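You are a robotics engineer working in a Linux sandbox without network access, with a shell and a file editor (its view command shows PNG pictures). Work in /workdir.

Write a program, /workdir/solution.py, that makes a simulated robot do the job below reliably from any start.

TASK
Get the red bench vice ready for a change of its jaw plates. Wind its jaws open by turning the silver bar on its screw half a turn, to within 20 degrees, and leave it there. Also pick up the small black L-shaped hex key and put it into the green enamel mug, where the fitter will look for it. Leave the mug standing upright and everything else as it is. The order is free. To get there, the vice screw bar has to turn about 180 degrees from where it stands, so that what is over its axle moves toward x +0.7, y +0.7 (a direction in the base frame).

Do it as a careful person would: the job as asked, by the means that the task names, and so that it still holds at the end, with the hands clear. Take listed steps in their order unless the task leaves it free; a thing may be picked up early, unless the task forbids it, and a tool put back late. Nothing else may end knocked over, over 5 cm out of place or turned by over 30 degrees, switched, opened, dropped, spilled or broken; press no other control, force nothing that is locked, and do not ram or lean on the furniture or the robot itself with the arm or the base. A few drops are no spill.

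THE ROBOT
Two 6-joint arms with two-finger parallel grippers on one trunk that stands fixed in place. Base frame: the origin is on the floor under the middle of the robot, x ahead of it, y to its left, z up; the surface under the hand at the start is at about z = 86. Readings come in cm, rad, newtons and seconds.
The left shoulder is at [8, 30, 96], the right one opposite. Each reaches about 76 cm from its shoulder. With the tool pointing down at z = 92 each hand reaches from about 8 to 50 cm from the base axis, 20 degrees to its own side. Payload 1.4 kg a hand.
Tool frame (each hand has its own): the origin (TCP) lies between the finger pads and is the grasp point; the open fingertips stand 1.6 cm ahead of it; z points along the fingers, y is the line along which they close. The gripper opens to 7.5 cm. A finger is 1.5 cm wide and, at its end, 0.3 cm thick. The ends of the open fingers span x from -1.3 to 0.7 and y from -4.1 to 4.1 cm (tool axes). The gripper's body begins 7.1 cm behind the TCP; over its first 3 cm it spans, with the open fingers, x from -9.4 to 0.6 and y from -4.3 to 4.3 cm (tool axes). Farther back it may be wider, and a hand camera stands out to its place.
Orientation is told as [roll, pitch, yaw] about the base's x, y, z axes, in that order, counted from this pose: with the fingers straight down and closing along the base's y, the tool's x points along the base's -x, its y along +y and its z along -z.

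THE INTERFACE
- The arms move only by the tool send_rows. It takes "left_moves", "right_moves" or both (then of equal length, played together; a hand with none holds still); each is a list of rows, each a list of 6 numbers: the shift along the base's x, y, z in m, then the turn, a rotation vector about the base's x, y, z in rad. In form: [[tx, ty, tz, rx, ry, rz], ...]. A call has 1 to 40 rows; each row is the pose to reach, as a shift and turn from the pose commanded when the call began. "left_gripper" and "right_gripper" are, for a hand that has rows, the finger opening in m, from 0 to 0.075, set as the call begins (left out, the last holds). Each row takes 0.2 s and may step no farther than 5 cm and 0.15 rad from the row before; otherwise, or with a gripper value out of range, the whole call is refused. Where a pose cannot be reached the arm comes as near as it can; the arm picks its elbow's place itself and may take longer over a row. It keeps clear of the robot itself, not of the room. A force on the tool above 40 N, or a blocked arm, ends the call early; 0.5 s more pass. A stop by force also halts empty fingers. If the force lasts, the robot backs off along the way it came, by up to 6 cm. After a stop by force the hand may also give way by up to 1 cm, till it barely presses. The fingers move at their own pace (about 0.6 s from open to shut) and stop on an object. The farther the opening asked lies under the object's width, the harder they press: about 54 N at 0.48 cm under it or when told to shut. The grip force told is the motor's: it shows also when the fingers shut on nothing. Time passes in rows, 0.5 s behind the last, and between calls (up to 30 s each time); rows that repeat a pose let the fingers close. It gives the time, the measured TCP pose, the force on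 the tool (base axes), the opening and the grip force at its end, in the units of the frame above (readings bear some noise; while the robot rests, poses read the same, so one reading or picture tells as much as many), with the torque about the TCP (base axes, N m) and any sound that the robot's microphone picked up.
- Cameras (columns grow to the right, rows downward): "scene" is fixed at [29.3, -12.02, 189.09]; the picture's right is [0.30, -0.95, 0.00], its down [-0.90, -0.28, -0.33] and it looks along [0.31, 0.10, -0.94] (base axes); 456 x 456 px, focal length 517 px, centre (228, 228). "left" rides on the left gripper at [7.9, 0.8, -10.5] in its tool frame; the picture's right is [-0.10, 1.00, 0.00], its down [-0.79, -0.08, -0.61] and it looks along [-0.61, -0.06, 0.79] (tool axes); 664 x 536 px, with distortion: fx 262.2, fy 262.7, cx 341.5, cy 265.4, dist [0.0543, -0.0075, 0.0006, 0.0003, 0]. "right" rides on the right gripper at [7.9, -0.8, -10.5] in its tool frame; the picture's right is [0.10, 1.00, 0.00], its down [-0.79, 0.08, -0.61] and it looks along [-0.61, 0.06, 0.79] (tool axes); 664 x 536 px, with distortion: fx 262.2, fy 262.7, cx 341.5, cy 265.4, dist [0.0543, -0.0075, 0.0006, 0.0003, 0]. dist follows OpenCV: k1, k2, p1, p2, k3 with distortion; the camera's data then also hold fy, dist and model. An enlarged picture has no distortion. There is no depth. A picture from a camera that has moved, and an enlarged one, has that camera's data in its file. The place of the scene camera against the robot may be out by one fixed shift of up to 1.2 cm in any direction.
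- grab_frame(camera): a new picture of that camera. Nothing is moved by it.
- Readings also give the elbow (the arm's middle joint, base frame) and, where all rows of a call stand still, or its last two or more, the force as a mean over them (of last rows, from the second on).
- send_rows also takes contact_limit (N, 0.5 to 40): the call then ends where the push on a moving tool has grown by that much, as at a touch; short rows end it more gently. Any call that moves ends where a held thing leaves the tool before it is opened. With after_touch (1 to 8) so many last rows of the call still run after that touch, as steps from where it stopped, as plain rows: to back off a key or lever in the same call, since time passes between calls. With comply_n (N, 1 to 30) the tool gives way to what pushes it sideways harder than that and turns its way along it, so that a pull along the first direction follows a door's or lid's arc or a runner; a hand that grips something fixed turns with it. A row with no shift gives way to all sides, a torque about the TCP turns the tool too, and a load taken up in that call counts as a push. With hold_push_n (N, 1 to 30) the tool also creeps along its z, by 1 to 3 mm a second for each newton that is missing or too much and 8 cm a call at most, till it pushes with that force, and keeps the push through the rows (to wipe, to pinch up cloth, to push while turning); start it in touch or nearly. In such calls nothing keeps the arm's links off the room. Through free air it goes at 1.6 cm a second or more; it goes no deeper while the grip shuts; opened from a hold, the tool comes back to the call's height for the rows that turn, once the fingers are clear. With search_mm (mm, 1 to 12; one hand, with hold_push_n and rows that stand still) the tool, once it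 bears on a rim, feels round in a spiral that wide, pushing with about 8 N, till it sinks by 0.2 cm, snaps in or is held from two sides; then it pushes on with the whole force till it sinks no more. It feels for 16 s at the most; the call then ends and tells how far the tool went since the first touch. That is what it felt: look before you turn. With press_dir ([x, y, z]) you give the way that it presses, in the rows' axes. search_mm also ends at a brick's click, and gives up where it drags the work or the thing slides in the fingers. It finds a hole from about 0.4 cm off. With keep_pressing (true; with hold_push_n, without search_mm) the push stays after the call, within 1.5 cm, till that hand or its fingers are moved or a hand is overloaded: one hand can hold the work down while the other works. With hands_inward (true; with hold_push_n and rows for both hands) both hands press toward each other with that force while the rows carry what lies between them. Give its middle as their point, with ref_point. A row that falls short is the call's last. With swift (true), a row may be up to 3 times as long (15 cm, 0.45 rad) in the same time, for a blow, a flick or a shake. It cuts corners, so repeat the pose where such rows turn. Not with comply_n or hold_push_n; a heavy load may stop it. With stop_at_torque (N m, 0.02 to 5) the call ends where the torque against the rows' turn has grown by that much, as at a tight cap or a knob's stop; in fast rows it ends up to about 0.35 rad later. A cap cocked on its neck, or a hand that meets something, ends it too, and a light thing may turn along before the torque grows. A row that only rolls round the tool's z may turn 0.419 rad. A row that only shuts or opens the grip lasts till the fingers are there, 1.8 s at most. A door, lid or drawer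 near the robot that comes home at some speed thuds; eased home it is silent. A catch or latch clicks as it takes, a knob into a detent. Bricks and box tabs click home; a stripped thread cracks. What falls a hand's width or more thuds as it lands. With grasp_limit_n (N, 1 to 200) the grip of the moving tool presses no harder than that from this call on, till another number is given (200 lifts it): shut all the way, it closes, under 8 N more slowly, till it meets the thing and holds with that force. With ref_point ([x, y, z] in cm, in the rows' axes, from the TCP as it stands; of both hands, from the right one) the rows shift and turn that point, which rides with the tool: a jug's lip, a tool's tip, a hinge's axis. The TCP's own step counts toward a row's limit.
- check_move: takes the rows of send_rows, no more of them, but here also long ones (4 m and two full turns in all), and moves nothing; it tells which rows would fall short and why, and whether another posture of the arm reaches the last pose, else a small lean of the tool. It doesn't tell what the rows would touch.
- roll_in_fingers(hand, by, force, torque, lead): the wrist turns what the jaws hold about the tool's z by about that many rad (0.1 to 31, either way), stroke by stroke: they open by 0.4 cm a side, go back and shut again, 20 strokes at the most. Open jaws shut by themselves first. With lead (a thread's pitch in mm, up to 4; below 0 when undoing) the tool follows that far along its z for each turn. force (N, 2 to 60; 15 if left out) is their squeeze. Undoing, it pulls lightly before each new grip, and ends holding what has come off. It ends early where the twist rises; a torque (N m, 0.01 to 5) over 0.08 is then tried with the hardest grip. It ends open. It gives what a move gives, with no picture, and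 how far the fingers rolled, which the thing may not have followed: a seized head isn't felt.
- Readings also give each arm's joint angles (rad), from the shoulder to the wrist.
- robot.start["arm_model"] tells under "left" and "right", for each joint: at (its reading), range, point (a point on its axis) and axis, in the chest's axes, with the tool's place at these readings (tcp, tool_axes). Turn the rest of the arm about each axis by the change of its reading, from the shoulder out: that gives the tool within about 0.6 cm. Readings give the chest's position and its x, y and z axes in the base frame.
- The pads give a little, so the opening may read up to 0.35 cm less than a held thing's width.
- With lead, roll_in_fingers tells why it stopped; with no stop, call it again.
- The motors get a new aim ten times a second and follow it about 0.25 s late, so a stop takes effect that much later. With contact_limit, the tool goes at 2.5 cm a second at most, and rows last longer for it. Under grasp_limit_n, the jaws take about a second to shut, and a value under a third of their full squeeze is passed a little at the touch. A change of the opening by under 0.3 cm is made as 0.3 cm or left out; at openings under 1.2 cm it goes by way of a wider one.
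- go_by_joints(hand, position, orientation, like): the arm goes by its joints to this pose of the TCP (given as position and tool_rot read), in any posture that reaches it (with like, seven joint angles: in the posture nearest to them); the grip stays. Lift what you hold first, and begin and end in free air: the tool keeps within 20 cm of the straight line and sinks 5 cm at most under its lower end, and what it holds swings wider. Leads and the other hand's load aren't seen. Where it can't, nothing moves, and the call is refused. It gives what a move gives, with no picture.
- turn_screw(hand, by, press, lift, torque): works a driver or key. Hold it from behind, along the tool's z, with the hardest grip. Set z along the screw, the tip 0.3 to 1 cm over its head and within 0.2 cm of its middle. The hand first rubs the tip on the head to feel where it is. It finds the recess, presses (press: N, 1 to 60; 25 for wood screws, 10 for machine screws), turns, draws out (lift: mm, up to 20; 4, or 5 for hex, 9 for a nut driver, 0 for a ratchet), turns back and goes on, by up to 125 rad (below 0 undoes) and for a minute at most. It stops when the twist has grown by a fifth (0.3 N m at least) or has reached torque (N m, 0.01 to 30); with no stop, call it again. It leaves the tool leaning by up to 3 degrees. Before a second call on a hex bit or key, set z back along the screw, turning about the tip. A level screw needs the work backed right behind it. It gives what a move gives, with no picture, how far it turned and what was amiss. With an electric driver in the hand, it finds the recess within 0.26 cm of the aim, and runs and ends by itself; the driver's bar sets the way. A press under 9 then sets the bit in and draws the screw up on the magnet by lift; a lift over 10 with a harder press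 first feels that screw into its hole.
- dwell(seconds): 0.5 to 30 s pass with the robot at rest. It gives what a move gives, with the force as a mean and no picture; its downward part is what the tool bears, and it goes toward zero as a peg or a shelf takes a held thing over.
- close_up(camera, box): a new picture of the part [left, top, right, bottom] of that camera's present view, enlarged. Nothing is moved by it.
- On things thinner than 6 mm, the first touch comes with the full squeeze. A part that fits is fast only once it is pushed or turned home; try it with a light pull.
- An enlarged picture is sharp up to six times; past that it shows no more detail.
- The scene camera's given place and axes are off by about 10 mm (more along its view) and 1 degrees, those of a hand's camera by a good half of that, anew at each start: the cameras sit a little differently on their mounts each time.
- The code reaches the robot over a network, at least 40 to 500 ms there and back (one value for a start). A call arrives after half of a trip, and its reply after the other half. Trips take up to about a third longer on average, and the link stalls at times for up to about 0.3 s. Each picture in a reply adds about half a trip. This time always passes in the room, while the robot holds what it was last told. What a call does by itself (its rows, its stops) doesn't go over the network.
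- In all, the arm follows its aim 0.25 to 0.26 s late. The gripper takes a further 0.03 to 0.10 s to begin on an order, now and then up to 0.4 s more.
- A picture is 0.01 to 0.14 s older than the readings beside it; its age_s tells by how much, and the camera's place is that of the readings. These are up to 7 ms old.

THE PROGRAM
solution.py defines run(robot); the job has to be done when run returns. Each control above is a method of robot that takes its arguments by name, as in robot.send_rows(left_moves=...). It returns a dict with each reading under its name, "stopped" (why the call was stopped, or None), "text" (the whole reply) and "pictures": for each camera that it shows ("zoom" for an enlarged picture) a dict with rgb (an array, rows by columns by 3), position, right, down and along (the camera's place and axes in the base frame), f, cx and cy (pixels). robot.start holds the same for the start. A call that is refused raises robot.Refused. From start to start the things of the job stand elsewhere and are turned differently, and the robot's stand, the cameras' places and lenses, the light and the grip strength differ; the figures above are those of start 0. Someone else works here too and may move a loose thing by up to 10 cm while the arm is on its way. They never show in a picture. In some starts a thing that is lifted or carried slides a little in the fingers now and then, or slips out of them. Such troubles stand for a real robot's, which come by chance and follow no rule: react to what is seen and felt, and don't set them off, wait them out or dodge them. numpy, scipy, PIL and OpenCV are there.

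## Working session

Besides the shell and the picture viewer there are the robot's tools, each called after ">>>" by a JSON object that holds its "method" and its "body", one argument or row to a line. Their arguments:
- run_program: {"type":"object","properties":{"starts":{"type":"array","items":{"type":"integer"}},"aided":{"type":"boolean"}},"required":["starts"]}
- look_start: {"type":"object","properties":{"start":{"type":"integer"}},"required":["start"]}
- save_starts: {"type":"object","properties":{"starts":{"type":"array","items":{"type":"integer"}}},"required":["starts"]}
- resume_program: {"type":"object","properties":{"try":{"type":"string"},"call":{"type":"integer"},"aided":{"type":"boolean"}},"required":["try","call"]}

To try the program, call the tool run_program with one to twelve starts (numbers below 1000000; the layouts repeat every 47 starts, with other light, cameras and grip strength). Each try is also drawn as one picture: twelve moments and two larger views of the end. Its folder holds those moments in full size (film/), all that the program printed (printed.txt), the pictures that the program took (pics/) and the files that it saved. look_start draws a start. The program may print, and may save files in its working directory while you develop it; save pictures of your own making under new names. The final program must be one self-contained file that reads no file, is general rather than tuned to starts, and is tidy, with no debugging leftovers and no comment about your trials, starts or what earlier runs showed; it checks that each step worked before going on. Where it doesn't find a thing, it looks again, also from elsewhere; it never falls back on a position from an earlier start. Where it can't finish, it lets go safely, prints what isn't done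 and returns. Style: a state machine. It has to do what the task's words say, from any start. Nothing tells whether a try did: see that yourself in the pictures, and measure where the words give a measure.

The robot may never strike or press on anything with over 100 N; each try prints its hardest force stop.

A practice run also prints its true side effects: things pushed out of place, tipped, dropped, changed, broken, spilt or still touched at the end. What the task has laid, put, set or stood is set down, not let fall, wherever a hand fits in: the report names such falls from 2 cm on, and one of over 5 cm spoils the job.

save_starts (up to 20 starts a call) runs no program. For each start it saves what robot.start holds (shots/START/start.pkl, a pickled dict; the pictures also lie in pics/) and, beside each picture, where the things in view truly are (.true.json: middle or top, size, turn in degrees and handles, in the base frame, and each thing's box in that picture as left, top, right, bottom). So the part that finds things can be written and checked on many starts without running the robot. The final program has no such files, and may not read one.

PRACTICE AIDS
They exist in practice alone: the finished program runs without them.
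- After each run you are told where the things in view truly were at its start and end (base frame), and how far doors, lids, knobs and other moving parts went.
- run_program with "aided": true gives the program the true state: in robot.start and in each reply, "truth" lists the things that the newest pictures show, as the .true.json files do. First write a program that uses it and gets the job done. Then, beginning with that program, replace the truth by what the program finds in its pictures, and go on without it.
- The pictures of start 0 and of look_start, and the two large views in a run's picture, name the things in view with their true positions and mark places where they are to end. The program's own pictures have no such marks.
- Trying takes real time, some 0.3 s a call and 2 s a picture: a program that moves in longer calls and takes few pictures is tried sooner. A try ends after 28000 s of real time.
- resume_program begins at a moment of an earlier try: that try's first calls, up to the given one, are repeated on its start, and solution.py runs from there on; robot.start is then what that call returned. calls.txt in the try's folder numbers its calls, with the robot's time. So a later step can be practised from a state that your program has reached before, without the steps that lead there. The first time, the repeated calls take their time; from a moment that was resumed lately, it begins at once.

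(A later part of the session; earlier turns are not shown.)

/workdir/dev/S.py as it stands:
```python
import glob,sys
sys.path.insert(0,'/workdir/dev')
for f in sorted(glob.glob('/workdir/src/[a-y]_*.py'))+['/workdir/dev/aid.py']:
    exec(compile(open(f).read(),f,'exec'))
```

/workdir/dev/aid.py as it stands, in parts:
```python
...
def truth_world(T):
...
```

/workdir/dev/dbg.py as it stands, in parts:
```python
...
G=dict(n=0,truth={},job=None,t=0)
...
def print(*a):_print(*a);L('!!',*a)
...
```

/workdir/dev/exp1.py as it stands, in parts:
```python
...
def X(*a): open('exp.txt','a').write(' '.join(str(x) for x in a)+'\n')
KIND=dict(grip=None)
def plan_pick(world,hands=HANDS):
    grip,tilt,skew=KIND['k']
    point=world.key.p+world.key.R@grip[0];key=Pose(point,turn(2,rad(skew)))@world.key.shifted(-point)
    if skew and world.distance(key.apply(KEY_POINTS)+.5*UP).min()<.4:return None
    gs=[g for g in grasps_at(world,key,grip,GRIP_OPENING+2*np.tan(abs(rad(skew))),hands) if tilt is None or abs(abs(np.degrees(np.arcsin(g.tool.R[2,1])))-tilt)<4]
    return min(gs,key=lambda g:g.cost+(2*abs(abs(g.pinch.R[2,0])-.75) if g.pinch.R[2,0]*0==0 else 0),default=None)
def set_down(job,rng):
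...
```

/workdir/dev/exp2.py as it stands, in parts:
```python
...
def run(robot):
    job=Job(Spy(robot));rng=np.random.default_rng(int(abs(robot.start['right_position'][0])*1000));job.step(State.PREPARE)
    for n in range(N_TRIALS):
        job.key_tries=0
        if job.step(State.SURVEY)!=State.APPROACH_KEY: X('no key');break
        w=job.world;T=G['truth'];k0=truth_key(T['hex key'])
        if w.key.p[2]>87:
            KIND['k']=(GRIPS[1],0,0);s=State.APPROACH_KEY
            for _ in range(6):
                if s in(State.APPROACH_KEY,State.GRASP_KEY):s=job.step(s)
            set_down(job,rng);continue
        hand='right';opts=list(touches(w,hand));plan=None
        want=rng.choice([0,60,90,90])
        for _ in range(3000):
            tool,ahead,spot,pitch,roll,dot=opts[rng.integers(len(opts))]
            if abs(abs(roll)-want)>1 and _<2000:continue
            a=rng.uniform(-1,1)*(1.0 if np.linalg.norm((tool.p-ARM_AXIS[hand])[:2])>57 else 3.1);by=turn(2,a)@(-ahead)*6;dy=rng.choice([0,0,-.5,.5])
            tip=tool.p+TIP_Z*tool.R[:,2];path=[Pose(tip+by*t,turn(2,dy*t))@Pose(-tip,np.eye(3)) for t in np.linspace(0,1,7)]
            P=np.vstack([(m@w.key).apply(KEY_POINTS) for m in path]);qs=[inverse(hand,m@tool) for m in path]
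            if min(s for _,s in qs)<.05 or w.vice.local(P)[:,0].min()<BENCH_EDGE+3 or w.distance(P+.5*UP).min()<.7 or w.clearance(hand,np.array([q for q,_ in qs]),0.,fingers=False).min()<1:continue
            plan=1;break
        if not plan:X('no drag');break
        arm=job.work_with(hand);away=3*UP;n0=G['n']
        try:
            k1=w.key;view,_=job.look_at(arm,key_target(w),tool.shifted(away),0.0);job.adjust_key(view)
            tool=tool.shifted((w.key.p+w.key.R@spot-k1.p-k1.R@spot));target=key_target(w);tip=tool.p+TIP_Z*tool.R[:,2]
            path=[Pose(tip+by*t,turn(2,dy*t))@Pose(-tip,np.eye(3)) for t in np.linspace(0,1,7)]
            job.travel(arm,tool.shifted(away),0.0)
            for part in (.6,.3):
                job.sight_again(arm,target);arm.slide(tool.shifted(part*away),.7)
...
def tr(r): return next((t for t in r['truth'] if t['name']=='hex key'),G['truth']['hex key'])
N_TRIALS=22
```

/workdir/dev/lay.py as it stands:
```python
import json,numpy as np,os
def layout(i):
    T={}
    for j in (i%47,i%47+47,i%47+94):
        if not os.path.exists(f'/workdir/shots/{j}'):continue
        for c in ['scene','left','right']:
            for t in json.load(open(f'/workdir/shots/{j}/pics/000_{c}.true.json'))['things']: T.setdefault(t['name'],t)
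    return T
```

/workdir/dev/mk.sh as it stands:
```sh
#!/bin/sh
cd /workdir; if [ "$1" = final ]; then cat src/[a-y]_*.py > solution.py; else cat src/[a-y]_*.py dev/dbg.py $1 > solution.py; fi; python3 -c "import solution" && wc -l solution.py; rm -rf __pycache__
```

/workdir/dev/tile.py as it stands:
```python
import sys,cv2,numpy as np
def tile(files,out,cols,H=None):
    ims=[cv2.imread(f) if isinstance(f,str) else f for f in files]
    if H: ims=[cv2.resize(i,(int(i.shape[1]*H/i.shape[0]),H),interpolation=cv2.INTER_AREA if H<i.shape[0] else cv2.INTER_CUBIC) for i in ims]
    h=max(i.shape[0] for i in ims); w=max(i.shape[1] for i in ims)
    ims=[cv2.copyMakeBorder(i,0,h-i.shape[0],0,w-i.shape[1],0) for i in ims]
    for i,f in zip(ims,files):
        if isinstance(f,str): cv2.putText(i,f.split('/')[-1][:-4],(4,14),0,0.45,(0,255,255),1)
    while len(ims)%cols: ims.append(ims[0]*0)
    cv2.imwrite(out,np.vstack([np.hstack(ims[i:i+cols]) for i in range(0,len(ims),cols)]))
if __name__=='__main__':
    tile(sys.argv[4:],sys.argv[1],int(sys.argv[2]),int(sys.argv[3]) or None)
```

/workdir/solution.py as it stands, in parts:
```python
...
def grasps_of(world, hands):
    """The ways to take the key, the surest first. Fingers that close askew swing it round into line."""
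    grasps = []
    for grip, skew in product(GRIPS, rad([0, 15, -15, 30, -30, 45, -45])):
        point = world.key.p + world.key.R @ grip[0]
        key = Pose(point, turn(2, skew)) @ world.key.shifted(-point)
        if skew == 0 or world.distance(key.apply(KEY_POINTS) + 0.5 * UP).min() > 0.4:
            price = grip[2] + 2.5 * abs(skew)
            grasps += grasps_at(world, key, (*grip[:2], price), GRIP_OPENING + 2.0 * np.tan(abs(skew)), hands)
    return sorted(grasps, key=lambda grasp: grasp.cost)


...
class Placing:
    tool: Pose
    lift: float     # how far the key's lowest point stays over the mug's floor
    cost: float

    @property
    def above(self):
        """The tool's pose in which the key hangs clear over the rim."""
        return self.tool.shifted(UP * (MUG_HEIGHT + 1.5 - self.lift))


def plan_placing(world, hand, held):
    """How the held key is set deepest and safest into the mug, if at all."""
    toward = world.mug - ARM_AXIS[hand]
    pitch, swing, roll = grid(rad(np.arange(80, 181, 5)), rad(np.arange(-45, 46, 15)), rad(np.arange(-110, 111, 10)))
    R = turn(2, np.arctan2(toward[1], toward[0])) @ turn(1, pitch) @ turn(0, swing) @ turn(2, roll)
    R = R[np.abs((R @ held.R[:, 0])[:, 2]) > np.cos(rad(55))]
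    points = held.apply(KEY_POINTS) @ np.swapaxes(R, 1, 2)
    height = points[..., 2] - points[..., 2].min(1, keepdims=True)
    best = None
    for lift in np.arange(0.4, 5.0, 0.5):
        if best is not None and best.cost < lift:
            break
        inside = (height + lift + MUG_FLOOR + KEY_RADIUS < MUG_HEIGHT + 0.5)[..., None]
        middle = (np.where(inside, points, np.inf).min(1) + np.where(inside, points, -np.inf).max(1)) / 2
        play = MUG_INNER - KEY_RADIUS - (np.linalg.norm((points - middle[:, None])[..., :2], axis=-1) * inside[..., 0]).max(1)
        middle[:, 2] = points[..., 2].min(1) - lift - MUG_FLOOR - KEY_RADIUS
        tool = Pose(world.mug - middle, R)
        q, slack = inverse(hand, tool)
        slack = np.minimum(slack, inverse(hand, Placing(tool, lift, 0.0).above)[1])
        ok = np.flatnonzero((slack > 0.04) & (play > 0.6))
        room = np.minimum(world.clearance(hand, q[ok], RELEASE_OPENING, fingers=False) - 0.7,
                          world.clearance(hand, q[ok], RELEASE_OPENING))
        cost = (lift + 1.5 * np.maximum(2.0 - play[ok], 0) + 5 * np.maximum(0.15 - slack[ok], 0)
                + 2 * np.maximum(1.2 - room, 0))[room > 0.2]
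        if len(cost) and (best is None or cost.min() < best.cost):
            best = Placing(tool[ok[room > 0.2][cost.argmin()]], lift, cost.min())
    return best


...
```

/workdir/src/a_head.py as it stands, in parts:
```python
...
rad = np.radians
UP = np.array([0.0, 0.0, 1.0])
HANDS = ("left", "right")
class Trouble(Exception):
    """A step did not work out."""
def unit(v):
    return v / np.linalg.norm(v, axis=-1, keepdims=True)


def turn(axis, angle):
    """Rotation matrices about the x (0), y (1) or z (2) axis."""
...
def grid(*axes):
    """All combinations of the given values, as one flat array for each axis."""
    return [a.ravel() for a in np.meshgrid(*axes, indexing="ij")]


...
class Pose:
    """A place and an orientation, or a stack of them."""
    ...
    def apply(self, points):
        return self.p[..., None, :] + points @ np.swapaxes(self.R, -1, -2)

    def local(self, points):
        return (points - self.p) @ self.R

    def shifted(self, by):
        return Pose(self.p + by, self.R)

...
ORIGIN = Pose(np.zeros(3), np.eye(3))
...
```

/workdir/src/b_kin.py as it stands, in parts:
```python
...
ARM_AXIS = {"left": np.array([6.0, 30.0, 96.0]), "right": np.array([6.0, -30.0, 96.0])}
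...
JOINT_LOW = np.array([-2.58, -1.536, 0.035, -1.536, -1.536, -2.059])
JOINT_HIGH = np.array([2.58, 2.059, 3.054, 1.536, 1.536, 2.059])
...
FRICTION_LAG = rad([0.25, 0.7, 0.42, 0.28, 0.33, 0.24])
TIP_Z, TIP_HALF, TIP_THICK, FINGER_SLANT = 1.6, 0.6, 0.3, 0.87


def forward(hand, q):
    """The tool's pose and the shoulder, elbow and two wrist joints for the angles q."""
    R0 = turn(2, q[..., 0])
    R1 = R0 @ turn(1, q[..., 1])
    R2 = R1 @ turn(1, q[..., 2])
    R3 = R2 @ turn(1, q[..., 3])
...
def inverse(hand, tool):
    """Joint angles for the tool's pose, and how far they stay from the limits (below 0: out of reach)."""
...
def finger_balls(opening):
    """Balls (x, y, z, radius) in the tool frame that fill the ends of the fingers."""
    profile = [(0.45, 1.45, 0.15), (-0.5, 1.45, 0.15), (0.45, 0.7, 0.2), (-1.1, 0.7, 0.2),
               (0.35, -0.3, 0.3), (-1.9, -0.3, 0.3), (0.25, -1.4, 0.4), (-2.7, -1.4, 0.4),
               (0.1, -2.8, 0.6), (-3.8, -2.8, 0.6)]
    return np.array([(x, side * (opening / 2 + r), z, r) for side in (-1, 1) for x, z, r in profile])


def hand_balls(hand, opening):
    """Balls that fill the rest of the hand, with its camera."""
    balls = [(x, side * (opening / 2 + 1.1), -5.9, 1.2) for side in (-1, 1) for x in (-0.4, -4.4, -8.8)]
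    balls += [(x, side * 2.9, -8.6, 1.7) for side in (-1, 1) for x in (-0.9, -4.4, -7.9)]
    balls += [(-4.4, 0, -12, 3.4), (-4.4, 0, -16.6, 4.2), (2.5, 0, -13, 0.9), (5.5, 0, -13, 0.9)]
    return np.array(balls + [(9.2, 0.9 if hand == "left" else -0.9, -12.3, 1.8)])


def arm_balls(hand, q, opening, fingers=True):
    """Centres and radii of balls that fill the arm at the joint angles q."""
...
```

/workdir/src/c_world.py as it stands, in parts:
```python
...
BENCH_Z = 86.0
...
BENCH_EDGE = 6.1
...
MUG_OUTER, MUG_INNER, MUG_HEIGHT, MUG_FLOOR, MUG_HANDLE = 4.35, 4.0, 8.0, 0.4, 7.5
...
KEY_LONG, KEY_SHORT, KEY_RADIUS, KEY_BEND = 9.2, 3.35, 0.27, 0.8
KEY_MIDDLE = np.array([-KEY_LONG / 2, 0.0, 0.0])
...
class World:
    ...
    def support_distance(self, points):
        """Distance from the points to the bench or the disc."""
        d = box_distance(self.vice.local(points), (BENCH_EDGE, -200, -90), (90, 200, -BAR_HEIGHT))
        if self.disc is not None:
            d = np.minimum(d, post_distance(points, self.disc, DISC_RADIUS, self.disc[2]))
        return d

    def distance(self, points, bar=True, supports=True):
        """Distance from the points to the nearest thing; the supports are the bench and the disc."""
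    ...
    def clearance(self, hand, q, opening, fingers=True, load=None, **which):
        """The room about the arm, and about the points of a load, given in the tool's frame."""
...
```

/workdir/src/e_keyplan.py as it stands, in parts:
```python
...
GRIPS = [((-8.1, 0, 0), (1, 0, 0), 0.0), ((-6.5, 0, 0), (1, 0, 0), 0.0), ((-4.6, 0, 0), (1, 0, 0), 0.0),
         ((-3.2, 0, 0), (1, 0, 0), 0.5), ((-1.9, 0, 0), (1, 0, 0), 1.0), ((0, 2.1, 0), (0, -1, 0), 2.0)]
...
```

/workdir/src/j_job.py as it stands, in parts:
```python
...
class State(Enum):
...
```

>>> {"method": "run_program", "body": {
  "starts": [43],
  "aided": true
}}

```text
start 43: the program ran to its end; ended at 176 s after 127 calls; force stops 1, the hardest at 40 N; side effects: none; picture: runs/021_start43/film.png
truly, at the start (base frame, cm): vice screw bar middle [42.0, 15.0, 90.6], turned to 0.0 degrees (shut 0.0, open 200.0); hex key middle [51.3, -5.9, 87.0], turned -6.0 degrees; mug top [65.7, -3.0, 86.4], turned -18.0 degrees; vice jaw middle [49.5, 15.0, 93.0], slid to 0.0 (shut 0.0, open 8.0); hardness sample middle [51.3, -6.0, 86.7], turned 0.0 degrees; shop rag middle [69.5, -22.0, 86.3], its own corners [[64.0, -30.4, 86.1], [64.6, -30.4, 86.3], [64.6, -30.1, 86.4], [64.1, -29.7, 86.6]], 27% lying open; swarf-coated parallel middle [56.5, -58.0, 87.2], turned -94.0 degrees; swarf-coated parallel middle [63.5, -58.0, 87.2], turned -86.0 degrees; enamel mug middle [67.1, -3.5, 90.0], turned -18.0 degrees; drills drawer middle [66.8, -5.0, 73.1], slid to 0.0 (shut 0.0, open 41.6); hardened punch middle [77.3, 15.0, 88.5], turned 0.0 degrees
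truly, at the end (base frame, cm): vice screw bar middle [42.0, 15.0, 90.6], turned to 0.0 degrees (shut 0.0, open 200.0); hex key middle [57.3, -8.5, 86.2], turned 5.0 degrees; mug top [65.7, -3.0, 86.4], turned -17.0 degrees; vice jaw middle [49.5, 15.0, 93.0], slid to 0.0 (shut 0.0, open 8.0); hardness sample middle [51.3, -6.0, 86.7], turned 0.0 degrees; swarf-coated parallel middle [56.5, -58.0, 87.2], turned -94.0 degrees
truly, parts that move: vice screw bar turns from 0 (shut) to 200 (open) degrees: 0 at the start, 0 to 0 on the way, 0 at the end; vice jaw slides from 0 (shut) to 80 (open) mm: 0 at the start, 0 to 0 on the way, 0 at the end; drills drawer slides from 0 (shut) to 416 (open) mm: 0 at the start, 0 to 0 on the way, 0 at the end
```

```bash
cd /workdir/runs; cat 021*/exp.txt
```

```text
1 the right arm was stopped: stopped in row 5 (right hand): the force on the tool passed its limit at 40 N (the readings are from after the stop); the commanded pose is now the measured one
2 pic 29 r52 spot (-7.3, 0) pitch 45 roll 0 dot 0.7 dir 143 | touch [ 0.1 -0. ] tool [ 5.2 -2.3 -0.2] key [0. 0.] turn 29 got 0 Fz 3.9
3 pic 35 r60 spot (0, 2.0) pitch 45 roll 90 dot 0.2 dir -52 | touch [0. 0.] tool [-1.8  4.6  0.1] key [-1.3  4.7] turn 29 got 27 Fz 2.3
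no drag
```

```bash
cd /workdir/runs; grep -B14 "passed its limit" 021*/moves.txt | cut -c1-130; grep -B8 "^RECOVER" 021*/log.txt | cut -c1-130; python3 ../dev/tile.py /tmp/a.jpg 3 400 021*/o0{19,20,29}.jpg
```

```text
41 t60 l rows 4 last [-1.56 -0.14  3.85] pos [47.25 -6.69 95.07] F [ 0.9  0.7 -3.1] w 0.38 
44 t63 l rows 5 last [ 7.13 -3.94 -3.4 ] pos [ 54.18 -10.68  93.03] F [-5.4  3.6 -0.6] w 0.38 
45 t66 l rows 9 last [ 1.77 -0.2  -4.79] pos [ 55.89 -11.08  88.98] F [ 1.9 -3.1  1.2] w 0.38 
46 t68 l rows 4 last [0. 0. 0.] pos [ 55.9  -11.1   88.87] F [-5.7  2.6  1. ] w 2.18 
47 t69 l rows 4 last [-1.91  0.07  5.08] pos [ 54.43 -10.75  92.37] F [ 7.2 -6.8  0.2] w 2.18 
48 t74 l rows 20 last [-29.38  40.94   6.57] pos [25.17 29.99 99.95] F [ 4.6 -2.1  2.5] w 2.18 
55 t84 r rows 14 last [28.98 22.98 -7.32] pos [53.69 -7.33 93.03] F [-1.7 -1.   1.3] w 0.00 
58 t87 r rows 2 last [ 1.4  -3.88 -1.41] pos [ 55.45 -10.88  92.16] F [-1.   1.3  2.6] w 0.00 
61 t90 r rows 5 last [-0.2  -0.55 -2.4 ] pos [ 55.29 -11.4   89.46] F [0.2 0.6 1.5] w 0.00 
64 t94 r rows 2 last [-0.12  0.04  0.69] pos [ 54.97 -11.66  88.81] F [ 3.8  0.7 -1.4] w 0.00 
65 t95 r rows 2 last [-0.04 -0.24 -1.58] pos [ 55.14 -11.69  88.52] F [-1.5 -1.2  1.7] w 0.00 
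66 t96 r rows 2 last [-0.01 -0.   -0.3 ] pos [ 55.17 -11.72  88.32] F [-1.4  0.2  2.5] w 0.00 
67 t97 r rows 2 last [-0.  -0.  -0.3] pos [ 55.26 -11.62  88.28] F [-1.1  0.   2.2] w 0.00 
68 t98 r rows 2 last [-0.  -0.  -0.3] pos [ 55.37 -11.54  88.22] F [-0.1 -0.4  2.8] w 0.00 
70 t100 r rows 9 last [ 5.5   3.12 -0.22] pos [ 56.12 -11.13  88.47] F [ 0.7 -0.2 -0.3] w 0.00 stopped in row 5 (right hand): the 
   inmug 13 0.34 [65.85 -2.48 86.  ]
   findkey 14 5 0.43 [ 60.46 -12.15  86.27] yaw -20
   findkey 15 15 0.75 [ 62.6  -13.28  86.27] yaw -25
   findkey 16 2 0.76 [ 62.49 -13.24  86.27] yaw -25
   fit 17 sight q [0.72 0.85] sh [1. 1.] s 0.77 d [-0.32 -0.34  0.62] [ 1.5 -1.2  2.1] prior 1.0
   fit 18 adjust_key q [0.71] sh [1.] s 0.71 d [-0.05  0.02 -0.  ] [-0.1 -0.1 -0.3] prior 0.3
   fit 19 sight q [0.64 0.82] sh [1.   0.53] s 0.61 d [ 0.2  -0.31 -0.09] [0.8 0.1 0.8] prior 0.5
   fit 20 sight q [0.63 0.68] sh [0.89 0.71] s 0.55 d [-0.23 -0.34 -0.1 ] [ 1.2  0.6 -3.4] prior 0.4
RECOVER t100 call 70
```

View /tmp/a.jpg

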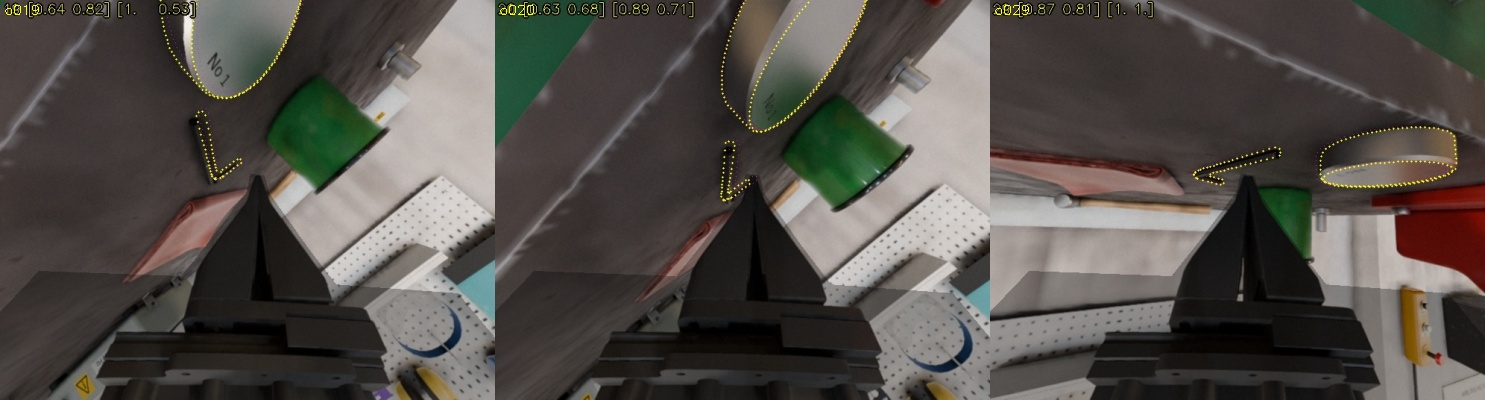

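```bash
cd /workdir && python3 - <<'E'
s=open('dev/exp2.py').read()
s=s.replace("a=rng.uniform(-1,1)*(1.0 if np.linalg.norm((tool.p-ARM_AXIS[hand])[:2])>57 else 3.1)","a=rng.uniform(-1.3,1.3)")
s=s.replace("""        if w.key.p[2]>87:
            KIND['k']=(GRIPS[1],0,0);s=State.APPROACH_KEY
""","""        if w.key.p[2]>87 or G.pop('near',0) or np.linalg.norm((w.key.p+w.key.R@KEY_MIDDLE-ARM_AXIS['right'])[:2])<50:
            for i in (1,2,3,0,5):
                KIND['k']=(GRIPS[i],0,0)
                if plan_pick(w):break
            s=State.APPROACH_KEY
""")
s=s.replace("            set_down(job,rng);continue","            if job.held is not None:set_down(job,rng)\n            continue")
s=s.replace("if not plan:X('no drag');break","if not plan:X('no drag');G['near']=1;continue")
s=s.replace("            tool,ahead,spot,pitch","            if not opts:break\n            tool,ahead,spot,pitch")
s=s.replace("N_TRIALS=22","N_TRIALS=30")
open('dev/exp2.py','w').write(s)
E
dev/mk.sh "dev/exp1.py dev/exp2.py"
```

```text
1803 solution.py
```

>>> {"method": "run_program", "body": {
  "starts": [45],
  "aided": true
}}

```text
start 45: the program ran to its end; ended at 953 s after 797 calls; force stops 0; side effects: none; picture: runs/022_start45/film.png
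truly, at the start (base frame, cm): vice screw bar middle [61.5, 2.1, 90.6], turned to 0.0 degrees (shut 0.0, open 200.0); hex key middle [55.4, -21.4, 87.0], turned -51.0 degrees; mug top [75.7, -40.2, 86.4], turned 123.0 degrees; hardness sample middle [55.4, -21.4, 86.7], turned -45.0 degrees; shop rag middle [54.8, -43.5, 86.3], its own corners [[44.9, -45.5, 86.1], [45.4, -45.9, 86.3], [45.6, -45.7, 86.4], [45.5, -45.1, 86.6]], 27% lying open; drills drawer middle [64.9, -29.5, 73.1], slid to 0.0 (shut 0.0, open 41.6); swarf-coated parallel middle [20.2, -59.8, 87.2], turned -139.0 degrees; enamel mug middle [74.9, -39.0, 90.0], turned 123.0 degrees; swarf-coated parallel middle [25.1, -64.7, 87.2], turned -131.0 degrees; vice jaw middle [66.8, -3.2, 93.0], slid to 0.0 (shut 0.0, open 8.0)
truly, at the end (base frame, cm): vice screw bar middle [61.5, 2.1, 90.6], turned to 0.0 degrees (shut 0.0, open 200.0); hex key middle [61.8, -27.3, 86.2], turned 81.0 degrees; mug top [75.7, -40.2, 86.4], turned 123.0 degrees; swarf-coated parallel middle [20.2, -59.8, 87.2], turned -139.0 degrees; hardness sample middle [55.4, -21.4, 86.7], turned -45.0 degrees; shop rag middle [54.8, -43.5, 86.3], its own corners [[44.9, -45.6, 86.1], [45.4, -46.0, 86.3], [45.6, -45.7, 86.4], [45.5, -45.1, 86.6]], 27% lying open; swarf-coated parallel middle [25.1, -64.7, 87.2], turned -131.0 degrees
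truly, parts that move: vice screw bar turns from 0 (shut) to 200 (open) degrees: 0 at the start, 0 to 0 on the way, 0 at the end; drills drawer slides from 0 (shut) to 416 (open) mm: 0 at the start, 0 to 0 on the way, 0 at the end; vice jaw slides from 0 (shut) to 80 (open) mm: 0 at the start, 0 to 0 on the way, 0 at the end
```

```bash
cd /workdir/runs; cat 022*/exp.txt
```

```text
2 pic 29 r60 spot (-7.3, 0) pitch 40 roll -60 dot 0.4 dir -13 | touch [ 0.4 -0.1] tool [-4.6 -3.3  0.1] key [-4.7 -4.1] turn -29 got -26 Fz -0.4
3 pic 35 r63 spot (0, 2.0) pitch 45 roll -90 dot 0.2 dir -55 | touch [0. 0.] tool [-0.4  5.1  0.1] key [-0.1  4.9] turn 29 got 27 Fz 0.0
4 pic 42 r56 spot (-7.3, 0) pitch 45 roll 60 dot 0.4 dir 25 | touch [-0.  -0.3] tool [-1.4 -5.2  0.2] key [-1.2 -4.8] turn -29 got -26 Fz 0.7
5 pic 48 r61 spot (0, 2.0) pitch 45 roll 0 dot 0.6 dir 70 | touch [0. 0.] tool [-1. -4. -0.] key [0. 0.] turn -29 got 0 Fz 1.7
6 pic 54 r61 spot (0, 2.0) pitch 50 roll -90 dot 0.4 dir 64 | touch [0. 0.] tool [-3.  -3.7  0.1] key [-0.1 -0.1] turn 0 got 0 Fz 1.2
7 pic 60 r57 spot (-3.6, 0) pitch 50 roll 0 dot 0.8 dir 62 | touch [0.4 0. ] tool [-2.3 -4.8  0.1] key [-2.2 -4.7] turn 0 got 0 Fz 1.1
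8 pic 66 r52 spot (-7.3, 0) pitch 45 roll 90 dot 0.4 dir -22 | touch [-0.  -0.3] tool [-5.5 -1.3 -0.3] key [-5.6 -1.1] turn 29 got 27 Fz 2.7
10 pic 85 r57 spot (-1.2, 0) pitch 45 roll 0 dot 0.3 dir 28 | touch [0. 0.] tool [-4.2  2.1 -0.2] key [-3.7  2.2] turn -29 got 4 Fz 4.7
11 pic 91 r48 spot (-7.3, 0) pitch 40 roll -90 dot 0.2 dir 52 | touch [ 0.1 -0.1] tool [-5.2 -0.6 -0.3] key [-5.3  0.5] turn -29 got -30 Fz 2.9
13 pic 110 r68 spot (0, 2.0) pitch 40 roll 90 dot 0.2 dir 41 | touch [-0.3 -0.2] tool [-2.4 -4.5 -0.3] key [-2.1 -3.9] turn -29 got -22 Fz 1.1
14 pic 119 r58 spot (-7.3, 0) pitch 50 roll 0 dot 0.5 dir 3 | touch [0. 0.] tool [-2.5 -4.5 -0. ] key [-1.5 -3.6] turn 0 got 20 Fz 1.3
15 pic 127 r62 spot (-1.2, 0) pitch 45 roll -90 dot 0.8 dir 60 | touch [ 0.4 -0.2] tool [-4.7 -3.5  0.2] key [-4.5 -3. ] turn 29 got 12 Fz 0.7
16 pic 136 r57 spot (-1.2, 0) pitch 40 roll -90 dot 0.6 dir -14 | touch [-0.   0.1] tool [-4.2  4.  -0. ] key [-4.1  3.8] turn 0 got 0 Fz 0.8
17 pic 142 r54 spot (-1.2, 0) pitch 40 roll -90 dot 0.7 dir 64 | touch [-0.1  0.1] tool [-4.1 -3.6 -0.3] key [-4.3 -3.4] turn -29 got -29 Fz 1.7
19 pic 156 r55 spot (-7.3, 0) pitch 40 roll 90 dot 0.8 dir -4 | touch [0. 0.] tool [-5.  -2.9 -0.5] key [0. 0.] turn 0 got 0 Fz 0.9
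20 pic 162 r63 spot (0, 2.0) pitch 45 roll -90 dot -0.1 dir 65 | touch [0. 0.] tool [-2.7 -4.7  0.2] key [-1.2 -2.9] turn 0 got -3 Fz 1.0
21 pic 168 r62 spot (0, 2.0) pitch 40 roll -90 dot 0.4 dir 18 | touch [0. 0.] tool [-4.2 -2.7 -0. ] key [-3.4 -2.3] turn -29 got -19 Fz 0.2
22 pic 174 r58 spot (0, 2.0) pitch 45 roll 90 dot -0.0 dir 33 | touch [0. 0.] tool [-5.5 -0.5 -0. ] key [-5.6 -0.2] turn 0 got 0 Fz 0.4
24 pic 191 r61 spot (-7.3, 0) pitch 45 roll 0 dot 0.8 dir -23 | touch [0. 0.] tool [-5.1  0.   0. ] key [-0.5 -0.3] turn 0 got 3 Fz 1.2
25 pic 200 r61 spot (-7.3, 0) pitch 45 roll 0 dot 0.6 dir 68 | touch [0. 0.] tool [ 1.8 -4.7 -0. ] key [ 1.4 -5. ] turn -29 got 31 Fz 0.2
26 pic 209 r68 spot (0, 2.0) pitch 40 roll -90 dot -0.2 dir 34 | touch [0. 0.] tool [-3.9 -4.3  0.1] key [-3.5 -3.8] turn 29 got 24 Fz 0.1
27 pic 218 r64 spot (-3.6, 0) pitch 45 roll 0 dot 0.5 dir -68 | touch [-0.   0.1] tool [0.  4.8 0. ] key [0.1 3.2] turn 29 got 17 Fz 1.5
28 pic 227 r64 spot (0, 2.0) pitch 50 roll -90 dot -0.6 dir -16 | touch [0. 0.] tool [-5.2 -0.6  0. ] key [-2.5 -1.1] turn 0 got 19 Fz 0.4
29 pic 236 r63 spot (-3.6, 0) pitch 50 roll 60 dot -0.0 dir 7 | touch [0. 0.] tool [-5.1  0.8  0.1] key [-4.6  0.8] turn 0 got 0 Fz 1.5
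```

```bash
cd /workdir && cat > src/e_keyplan.py <<'E'
# ------------------------------------------------------------------ planning for the key

KEY_POINTS = np.array([(-x, 0, 0) for x in np.linspace(KEY_LONG, 0.6, 7)]
                      + [(0, y, 0) for y in np.linspace(0.6, KEY_SHORT, 3)])
# Where the key may be gripped: the point, the leg's direction there, and what that costs.
GRIPS = [((-7.9, 0, 0), (1, 0, 0), 0.1), ((-6.5, 0, 0), (1, 0, 0), 0.0), ((-4.6, 0, 0), (1, 0, 0), 0.0),
         ((-3.2, 0, 0), (1, 0, 0), 0.3), ((-1.9, 0, 0), (1, 0, 0), 0.8), ((0, 2.1, 0), (0, -1, 0), 1.5)]
GRIP_OPENING, TAKING_OPENING, RELEASE_OPENING, FULL_BITE = 2.2, 3.0, 1.6, 0.8
HAND_OVER_COST = 5.0


@dataclass
class Grasp:
    hand: str
    tool: Pose
    away: np.ndarray    # the way from which the fingers come
    opening: float
    held: Pose          # the key in the tool's frame, once the fingers have shut
    pinch: Pose         # the gripped point in the tool's frame, with x along the leg and y across the fingers
    bite: float         # how far the fingertips reach past the key's axis
    cost: float

    @classmethod
    def of(cls, hand, tool, away, opening, key, grip, bite, cost):
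        held = tool.inverse() @ key
        leg, across = held.R @ grip[1], np.array([0.0, 1.0, 0.0])
        pinch = Pose(held.p + held.R @ grip[0], np.stack([leg, across, np.cross(leg, across)], -1))
        return cls(hand, tool, away, opening, held, pinch, bite, cost)


def tip_corners(opening):
    return np.array([(x, side * (opening / 2 + y), TIP_Z - back) for side in (-1, 1)
                     for back, y in ((0, 0), (0, TIP_THICK), (2, 0.5)) for x in (TIP_HALF, -TIP_HALF - FINGER_SLANT * back)])


def lies_flat(key):
    return key.apply(KEY_POINTS)[:, 2].max() < BENCH_Z + 2 * KEY_RADIUS


def tips_about(key, grip, tilts, leans):
    """Tool poses with the fingertips on both sides of a leg, tilted about it and leaning along it.

    Also returns the way in which each of them has to go on to bite.
    """
    point, leg = key.p + key.R @ grip[0], key.R @ grip[1]
    tilt, lean, side = grid(rad(tilts), rad(leans), [-1, 1])
    level = unit(np.cross(UP, leg))
    y = np.outer(np.cos(tilt), level) + np.outer(np.sin(tilt), np.cross(leg, level))
    down = np.cross(y, leg)
    z = np.cos(lean)[:, None] * down + np.outer(np.sin(lean), leg)
    y = y * side[:, None]
    return Pose(point - TIP_Z * z - down * (TIP_HALF * np.abs(np.sin(lean)))[:, None], np.stack([np.cross(y, z), y, z], -1)), down


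def grasps_at(world, key, grip, opening, hand):
    """The reachable ways to take the lying key at one of its grips."""
    tips, down = tips_about(key, grip, [0] if lies_flat(key) else np.arange(-60, 61, 10), np.arange(-67.5, 68, 7.5))
    away = 3 * UP - 2 * tips.R[:, :, 2]
    slack = np.minimum(inverse(hand, tips.shifted(0.5 * down))[1], inverse(hand, tips.shifted(away))[1])
    tips, down, away, slack = (values[slack > 0.05] for values in (tips, down, away, slack))
    if len(slack) == 0:
        return []
    depths, corners = np.arange(0.05, FULL_BITE + 0.01, 0.05), np.vstack([tip_corners(opening), tip_corners(0.5)])
    free = world.support_distance(tips.shifted(down * depths[:, None, None]).apply(corners)).min(-1) > -0.01
    bite = 0.05 * np.cumprod(free, axis=0).sum(0)
    tool, fingers = tips.shifted(down * bite[:, None]), finger_balls(opening)
    room = np.minimum((world.distance(tool.apply(fingers[:, :3]), supports=False) - fingers[:, 3]).min(-1) + 0.7,
                      world.clearance(hand, inverse(hand, tool)[0], opening, fingers=False))
    tilt, lean = np.abs(np.arcsin(tool.R[:, 2, 1])), np.abs(np.arcsin(tool.R[:, :, 2] @ key.R @ grip[1]))
    eye = tool.apply(CAMERA_PLACE[None])[:, 0, 2] - key.p[2]
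    cost = (grip[2] + 2 * tilt + 0.5 * lean + 2 * (FULL_BITE - bite) + 5 * np.maximum(0.2 - slack, 0)
            + 0.7 * np.maximum(2.5 - room, 0) + 0.2 * np.clip(2 - eye, 0, 5))
    return [Grasp.of(hand, tool[i], away[i], opening, key, grip, bite[i], cost[i])
            for i in np.flatnonzero((room > 1.0) & (bite > 0.17))]


def grasps_of(world, hands, skews=(0,)):
    """The ways to take the key, the surest first. Fingers that close askew swing it round into line."""
    grasps = []
    for grip, skew, hand in product(GRIPS, rad(skews), hands):
        point = world.key.p + world.key.R @ grip[0]
        key = Pose(point, turn(2, skew)) @ world.key.shifted(-point)
        if skew == 0 or world.distance(key.apply(KEY_POINTS) + 0.5 * UP).min() > 0.4:
            grasps += grasps_at(world, key, (*grip[:2], grip[2] + 5 * abs(skew)), GRIP_OPENING + 2 * np.tan(abs(skew)), hand)
    return sorted(grasps, key=lambda grasp: grasp.cost)


@dataclass
class Placing:
    tool: Pose
    lift: float     # how far the key's lowest point stays over the mug's floor
    cost: float

    @property
    def above(self):
        """The tool's pose in which the key hangs clear over the rim."""
        return self.tool.shifted(UP * (MUG_HEIGHT + 1.5 - self.lift))


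def plan_placing(world, hand, held):
    """How the held key is set deepest and safest into the mug, if at all."""
    toward = world.mug - ARM_AXIS[hand]
    pitch, swing, roll = grid(rad(np.arange(80, 181, 5)), rad(np.arange(-45, 46, 15)), rad(np.arange(-110, 111, 10)))
    R = turn(2, np.arctan2(toward[1], toward[0])) @ turn(1, pitch) @ turn(0, swing) @ turn(2, roll)
    R = R[np.abs((R @ held.R[:, 0])[:, 2]) > np.cos(rad(55))]
    points = held.apply(KEY_POINTS) @ np.swapaxes(R, 1, 2)
    height = points[..., 2] - points[..., 2].min(1, keepdims=True)
    best = None
    for lift in np.arange(0.4, 4.0, 0.5):
        if best is not None and best.cost < lift:
            break
        inside = (height + lift + MUG_FLOOR + KEY_RADIUS < MUG_HEIGHT + 0.5)[..., None]
        middle = (np.where(inside, points, np.inf).min(1) + np.where(inside, points, -np.inf).max(1)) / 2
        play = MUG_INNER - KEY_RADIUS - (np.linalg.norm((points - middle[:, None])[..., :2], axis=-1) * inside[..., 0]).max(1)
        middle[:, 2] = points[..., 2].min(1) - lift - MUG_FLOOR - KEY_RADIUS
        tool = Pose(world.mug - middle, R)
        q, slack = inverse(hand, tool)
        slack = np.minimum(slack, inverse(hand, Placing(tool, lift, 0.0).above)[1])
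        ok = np.flatnonzero((slack > 0.04) & (play > 0.6))
        room = np.minimum(world.clearance(hand, q[ok], RELEASE_OPENING, fingers=False) - 0.7,
                          world.clearance(hand, q[ok], RELEASE_OPENING))
        cost = (lift + 1.5 * np.maximum(2.0 - play[ok], 0) + 5 * np.maximum(0.15 - slack[ok], 0)
                + 2 * np.maximum(1.2 - room, 0))[room > 0.2]
        if len(cost) and (best is None or cost.min() < best.cost):
            best = Placing(tool[ok[room > 0.2][cost.argmin()]], lift, cost.min())
    return best


def with_placing_costs(world, grasps):
    """Each grasp with the cost of getting the key from it into the mug, by a hand-over if need be."""
    known = {}
    for grasp in grasps:
        kind = (grasp.hand, *np.round(grasp.held.local(grasp.pinch.p)), *np.round(grasp.held.R[:, 0], 1))
        if kind not in known:
            placing = plan_placing(world, grasp.hand, grasp.held)
            other_reaches = np.linalg.norm((world.mug - ARM_AXIS[other_hand(grasp.hand)])[:2]) < MUG_REACH
            known[kind] = min(np.inf if placing is None else placing.cost, HAND_OVER_COST * (1 if other_reaches else 2))
        yield grasp, known[kind]


def plan_pick(world, hands=HANDS, skews=(0,)):
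    """The grasp from which the key gets into the mug best, if there is any."""
    best, least = None, np.inf
    for grasp, cost in with_placing_costs(world, grasps_of(world, hands, skews)):
        if grasp.cost > least:
            break
        if grasp.cost + cost < least:
            best, least = grasp, grasp.cost + cost
    return best


@dataclass
class Drag:
    """The shut fingertips bear on the key and pull it over the bench."""
    hand: str
    path: Pose      # the tool's poses
    cost: float


def presses_on(world, hand):
    """Tool poses that slant over a leg of the key and rest on it, the level way each one points, and its cost."""
    corners = tip_corners(0.0)
    corners = corners[corners[:, 2] == TIP_Z]
    for spot, leg in (((-7.3, 0, 0), 0), ((-4.3, 0, 0), 0), ((-1.5, 0, 0), 0), ((0, 2.0, 0), 1)):
        point = world.key.p + world.key.R @ spot
        toward = point - ARM_AXIS[hand]
        heading, pitch, roll = grid(np.arctan2(toward[1], toward[0]) + rad(np.arange(-45, 46, 15)),
                                    rad(np.arange(105, 136, 5)), rad([0, 60, -60, 90, -90]))
        R, ahead = turn(2, heading) @ turn(1, pitch) @ turn(2, roll), turn(2, heading)[..., 0]
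        tips = corners @ np.swapaxes(R, 1, 2)
        weight = np.exp(-10 * tips[..., 2:])
        tool = Pose(point + 0.4 * ahead - (tips * weight).sum(1) / weight.sum(1), R)
        q, slack = inverse(hand, tool)
        slack = np.minimum(slack, inverse(hand, tool.shifted(3 * UP))[1])
        room, along = world.clearance(hand, q, 0.0, fingers=False), np.abs(ahead @ world.key.R[:, leg])
        cost = along + 0.5 * np.cos(roll) + 0.5 * leg + 5 * np.maximum(0.15 - slack, 0) + 0.5 * np.maximum(2 - room, 0)
        ok = np.flatnonzero((slack > 0.03) & (room > 0.8) & (along < 0.7))
        for angle in np.unique(heading[ok]):
            i = min(ok[heading[ok] == angle], key=lambda i: cost[i])
            yield tool[i], ahead[i], cost[i]


def plan_drag(world):
    """The best pull toward a place where the key can be gripped, if there is any."""
    presses = sorted(((hand, *press) for hand in HANDS for press in presses_on(world, hand)), key=lambda press: press[3])
    middle, t = world.key.p + world.key.R @ KEY_MIDDLE, np.linspace(0, 1, 9)
    best = None
    for length, heading, angle in product((3.0, 5.5, 8.0), rad(np.arange(0, 360, 20)), rad([0, 20, -20, 40, -40])):
        motion = Pose(middle + np.outer(length * t, turn(2, heading)[:, 0]), turn(2, angle * t)) @ ORIGIN.shifted(-middle)
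        points = (motion @ world.key).apply(KEY_POINTS) + 0.5 * UP
        room = np.minimum(world.distance(points + 0.5 * UP).min(1) - 0.3, world.vice.local(points)[..., 0].min(1) - BENCH_EDGE - 2)
        if (room < np.minimum(0.85, room[0] - 0.1 + t)).any():
            continue
        for hand, tool, ahead, cost in presses:
            path = motion @ tool
            back = unit(np.diff(path.apply(TIP_Z * UP[None])[:, 0], axis=0)[0]) @ -ahead
            q, slack = inverse(hand, path)
            if back > 0.6 and slack.min() > 0.03 and world.clearance(hand, q, 0.0, fingers=False).min() > 0.8:
                after = replace(world, key=motion[-1] @ world.key)
                grasps = grasps_of(after, HANDS)
                far = min(np.linalg.norm((motion[-1].apply(middle[None])[0] - axis)[:2]) for axis in ARM_AXIS.values())
                cost += 0.05 * length + abs(angle) + 2 * (1 - back)
                cost += grasps[0].cost + 2 / np.sqrt(len(grasps)) if grasps else 0.3 * far
                if best is None or cost < best.cost:
                    best = Drag(hand, path, cost)
                break
    return best


def takings(giver, held, opening):
    """The ways for the other hand to grip the held key clear of the giver's hand, in the giver's tool frame."""
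    hand, grasps = other_hand(giver), []
    theirs = np.vstack([hand_balls(giver, opening), finger_balls(opening)])
    theirs = np.vstack([theirs, np.c_[held.apply(KEY_POINTS[-3:]), [KEY_RADIUS] * 3]])
    mine = np.vstack([hand_balls(hand, TAKING_OPENING), finger_balls(TAKING_OPENING), finger_balls(0.5)])
    for grip in GRIPS[:-1]:
        tips, down = tips_about(ORIGIN, grip, np.arange(0, 360, 30), [-30, -15, 0, 15, 30])
        tool = held @ tips.shifted(1.3 * down)
        room = (np.linalg.norm(tool.apply(mine[:, :3])[:, :, None] - theirs[:, :3], axis=-1) - mine[:, 3:] - theirs[:, 3])
        room = np.minimum(room[..., :-3].min((1, 2)), room[..., -3:].min((1, 2)) + 0.8)
        cost = 0.5 * np.abs(tips.R[:, 0, 2]) + np.maximum(3.0 - room, 0) + 0.5 * np.abs(tool.R[:, 2, 2] + 0.5)
        grasps += [Grasp.of(hand, tool[i], -6 * tool.R[i, :, 2], TAKING_OPENING, held, grip, 1.3, cost[i])
                   for i in np.flatnonzero(room > 1.4)]
    return grasps


def plan_hand_over(world, giver, held, opening):
    """Where the giver's tool holds out the key, low over the bench if it can, and how the other hand takes it."""
    q = np.random.default_rng(0).uniform(JOINT_LOW + 0.15, JOINT_HIGH - 0.15, (400000, 6))
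    offers = forward(giver, q)[0]
    near = (np.abs(offers.p - (48, 0, 102)) < (20, 24, 9)).all(1) & (inverse(giver, offers)[1] > 0.14)
    q, offers = q[near], offers[near]
    room = world.clearance(giver, q, opening, load=held.apply(KEY_POINTS))
    depth = world.vice.local(offers.p)[:, 0] - BENCH_EDGE
    price = 0.08 * (offers.p[:, 2] - 93) + 0.15 * np.clip(7 - depth, 0, 10) + 0.5 * np.maximum(4 - room, 0)
    q, offers, price = (values[room > 2.5] for values in (q, offers, price))
    options = sorted(with_placing_costs(world, takings(giver, held, opening)), key=lambda pair: pair[0].cost + pair[1])
    best, least = None, np.inf
    for grasp, after in options:
        if grasp.cost + after > least:
            break
        q_taker, slack = inverse(grasp.hand, offers @ grasp.tool)
        slack = np.minimum(slack, inverse(grasp.hand, offers @ grasp.tool.shifted(grasp.away))[1])
        ok = np.flatnonzero(slack > 0.12)
        mine, theirs = arm_balls(grasp.hand, q_taker[ok], TAKING_OPENING), arm_balls(giver, q[ok], opening)
        apart = np.linalg.norm(mine[0][:, -4:, None] - theirs[0][:, None], axis=-1) - mine[1][-4:, None] - theirs[1]
        room = np.minimum(world.clearance(grasp.hand, q_taker[ok], TAKING_OPENING), apart.min((1, 2)) - 2)
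        cost = grasp.cost + after + price[ok] + 0.5 * np.maximum(4 - room, 0) + 3 * np.maximum(0.3 - slack[ok], 0)
        cost = np.where(room > 2.5, cost, np.inf)
        if len(ok) and cost.min() < least:
            offer, least = offers[ok[cost.argmin()]], cost.min()
            best = offer, replace(grasp, tool=offer @ grasp.tool, away=offer.R @ grasp.away)
    if best is None:
        raise Trouble("the hands cannot meet to pass the key")
    return best
E
python3 - <<'E'
s=open('/workdir/src/b_kin.py').read()
s=s.replace('''TIP_Z, TIP_HALF, TIP_THICK, FINGER_SLANT = 1.6, 0.6, 0.3, 0.87
''','''TIP_Z, TIP_HALF, TIP_THICK, FINGER_SLANT = 1.6, 0.6, 0.3, 0.87
CAMERA_PLACE = np.array([7.9, 0.0, -10.5])
MUG_REACH = 77.5


def other_hand(hand):
    return HANDS[1 - HANDS.index(hand)]
''')
open('/workdir/src/b_kin.py','w').write(s)
E
cat > dev/p3.py <<'E'
from S import *
from lay import layout
import time
def desc(g): return '%s x%.0f c%.1f'%(g.hand[0],g.held.local(g.pinch.p)[0],g.cost)
def chain(w,g):
    s=desc(g)
    for _ in range(3):
        p=plan_placing(w,g.hand,g.held)
        if p and p.cost<=HAND_OVER_COST: return s+' l%.1f c%.1f'%(p.lift,p.cost)
        try:o,g=plan_hand_over(w,g.hand,g.held,.4)
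        except Trouble:return s+' NOHAND'
        s+=' > %s d%.0f '%(o.p.round(),w.vice.local(o.p)[0]-BENCH_EDGE)+desc(g)
    return s+' LOOP'
if __name__=='__main__':
  for i in range(47):
    w=truth_world(layout(i).values());t=time.time()
    if w.mug is None or w.key is None or w.disc is None: continue
    g=plan_pick(w)
    print(i,g and chain(w,g),'%.0fs'%(time.time()-t),end=' | ',flush=True)
E
cd dev; python3 p3.py
```

```text
0 r x-8 c0.7 l0.4 c0.4 1s | 1 l x-0 c2.2 l0.4 c0.4 0s | 2 r x-8 c1.2 l0.9 c0.9 3s | 3 r x-8 c0.4 l2.9 c2.9 1s | 4 r x-8 c0.8 l1.4 c1.5 2s | 5 r x-8 c1.2 > [43. 21. 95.] d2 l x-3 c1.8 l3.9 c4.3 2s | 6 r x-8 c0.4 > [ 62. -11.  98.] d4 l x-3 c0.9 > [ 64.   9. 107.] d6 r x-8 c1.0 > [ 66. -12. 103.] d8 l x-3 c0.6 LOOP 8s | 7 r x-8 c0.4 l0.4 c0.4 0s | 8 r x-8 c0.5 l0.4 c0.4 0s | 9 l x-8 c2.0 l0.9 c1.2 1s | 10 r x-8 c0.4 l0.4 c0.4 0s | 11 l x-0 c2.3 l0.4 c0.4 0s | 12 l x-8 c0.4 l1.4 c1.5 3s | 13 r x-8 c1.1 l0.4 c0.4 0s | 14 r x-8 c0.6 l0.4 c0.4 1s | 15 r x-8 c0.5 l2.4 c2.4 2s | 16 l x-8 c0.8 l1.9 c1.9 1s | 17 l x0 c3.2 l0.4 c0.4 0s | 18 r x-8 c0.5 l2.9 c3.4 1s | 19 l x-8 c2.7 l1.4 c1.9 1s | 20 l x-0 c2.1 l0.4 c0.4 0s | 21 r x-8 c0.9 l1.4 c1.7 2s | 23 l x-8 c0.8 l1.9 c2.5 2s | 25 r x-8 c0.5 l0.4 c0.4 0s | 26 r x-8 c1.5 > [46. 18. 98.] d7 l x-3 c2.0 l0.4 c0.7 3s | 27 l x-8 c0.5 l3.4 c3.9 2s | 28 r x-8 c0.4 l2.4 c2.4 4s | 29 l x-2 c3.1 l0.4 c0.4 1s | 30 l x-0 c2.1 l0.4 c0.4 0s | 31 r x-8 c0.7 l2.4 c2.4 2s | 32 r x-8 c0.8 l2.4 c2.7 3s | 33 l x-8 c0.5 l1.9 c2.5 2s | 34 l x-8 c0.5 l1.9 c2.1 2s | 36 l x-8 c2.6 > [35. 17. 98.] d24 r x-2 c1.6 l1.9 c3.0 2s | 37 r x-8 c0.5 l0.4 c0.9 2s | 38 r x-8 c0.5 l0.4 c0.4 0s | 39 l x-8 c2.3 l0.9 c1.2 1s | 40 l x-8 c0.5 l0.4 c0.4 1s | 41 r x-8 c1.7 l2.9 c3.2 1s | 43 r x-8 c0.4 l1.4 c1.5 3s | 44 l x-0 c2.1 l0.4 c0.4 0s |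 45 r x-8 c0.3 l0.4 c0.4 1s | 
```

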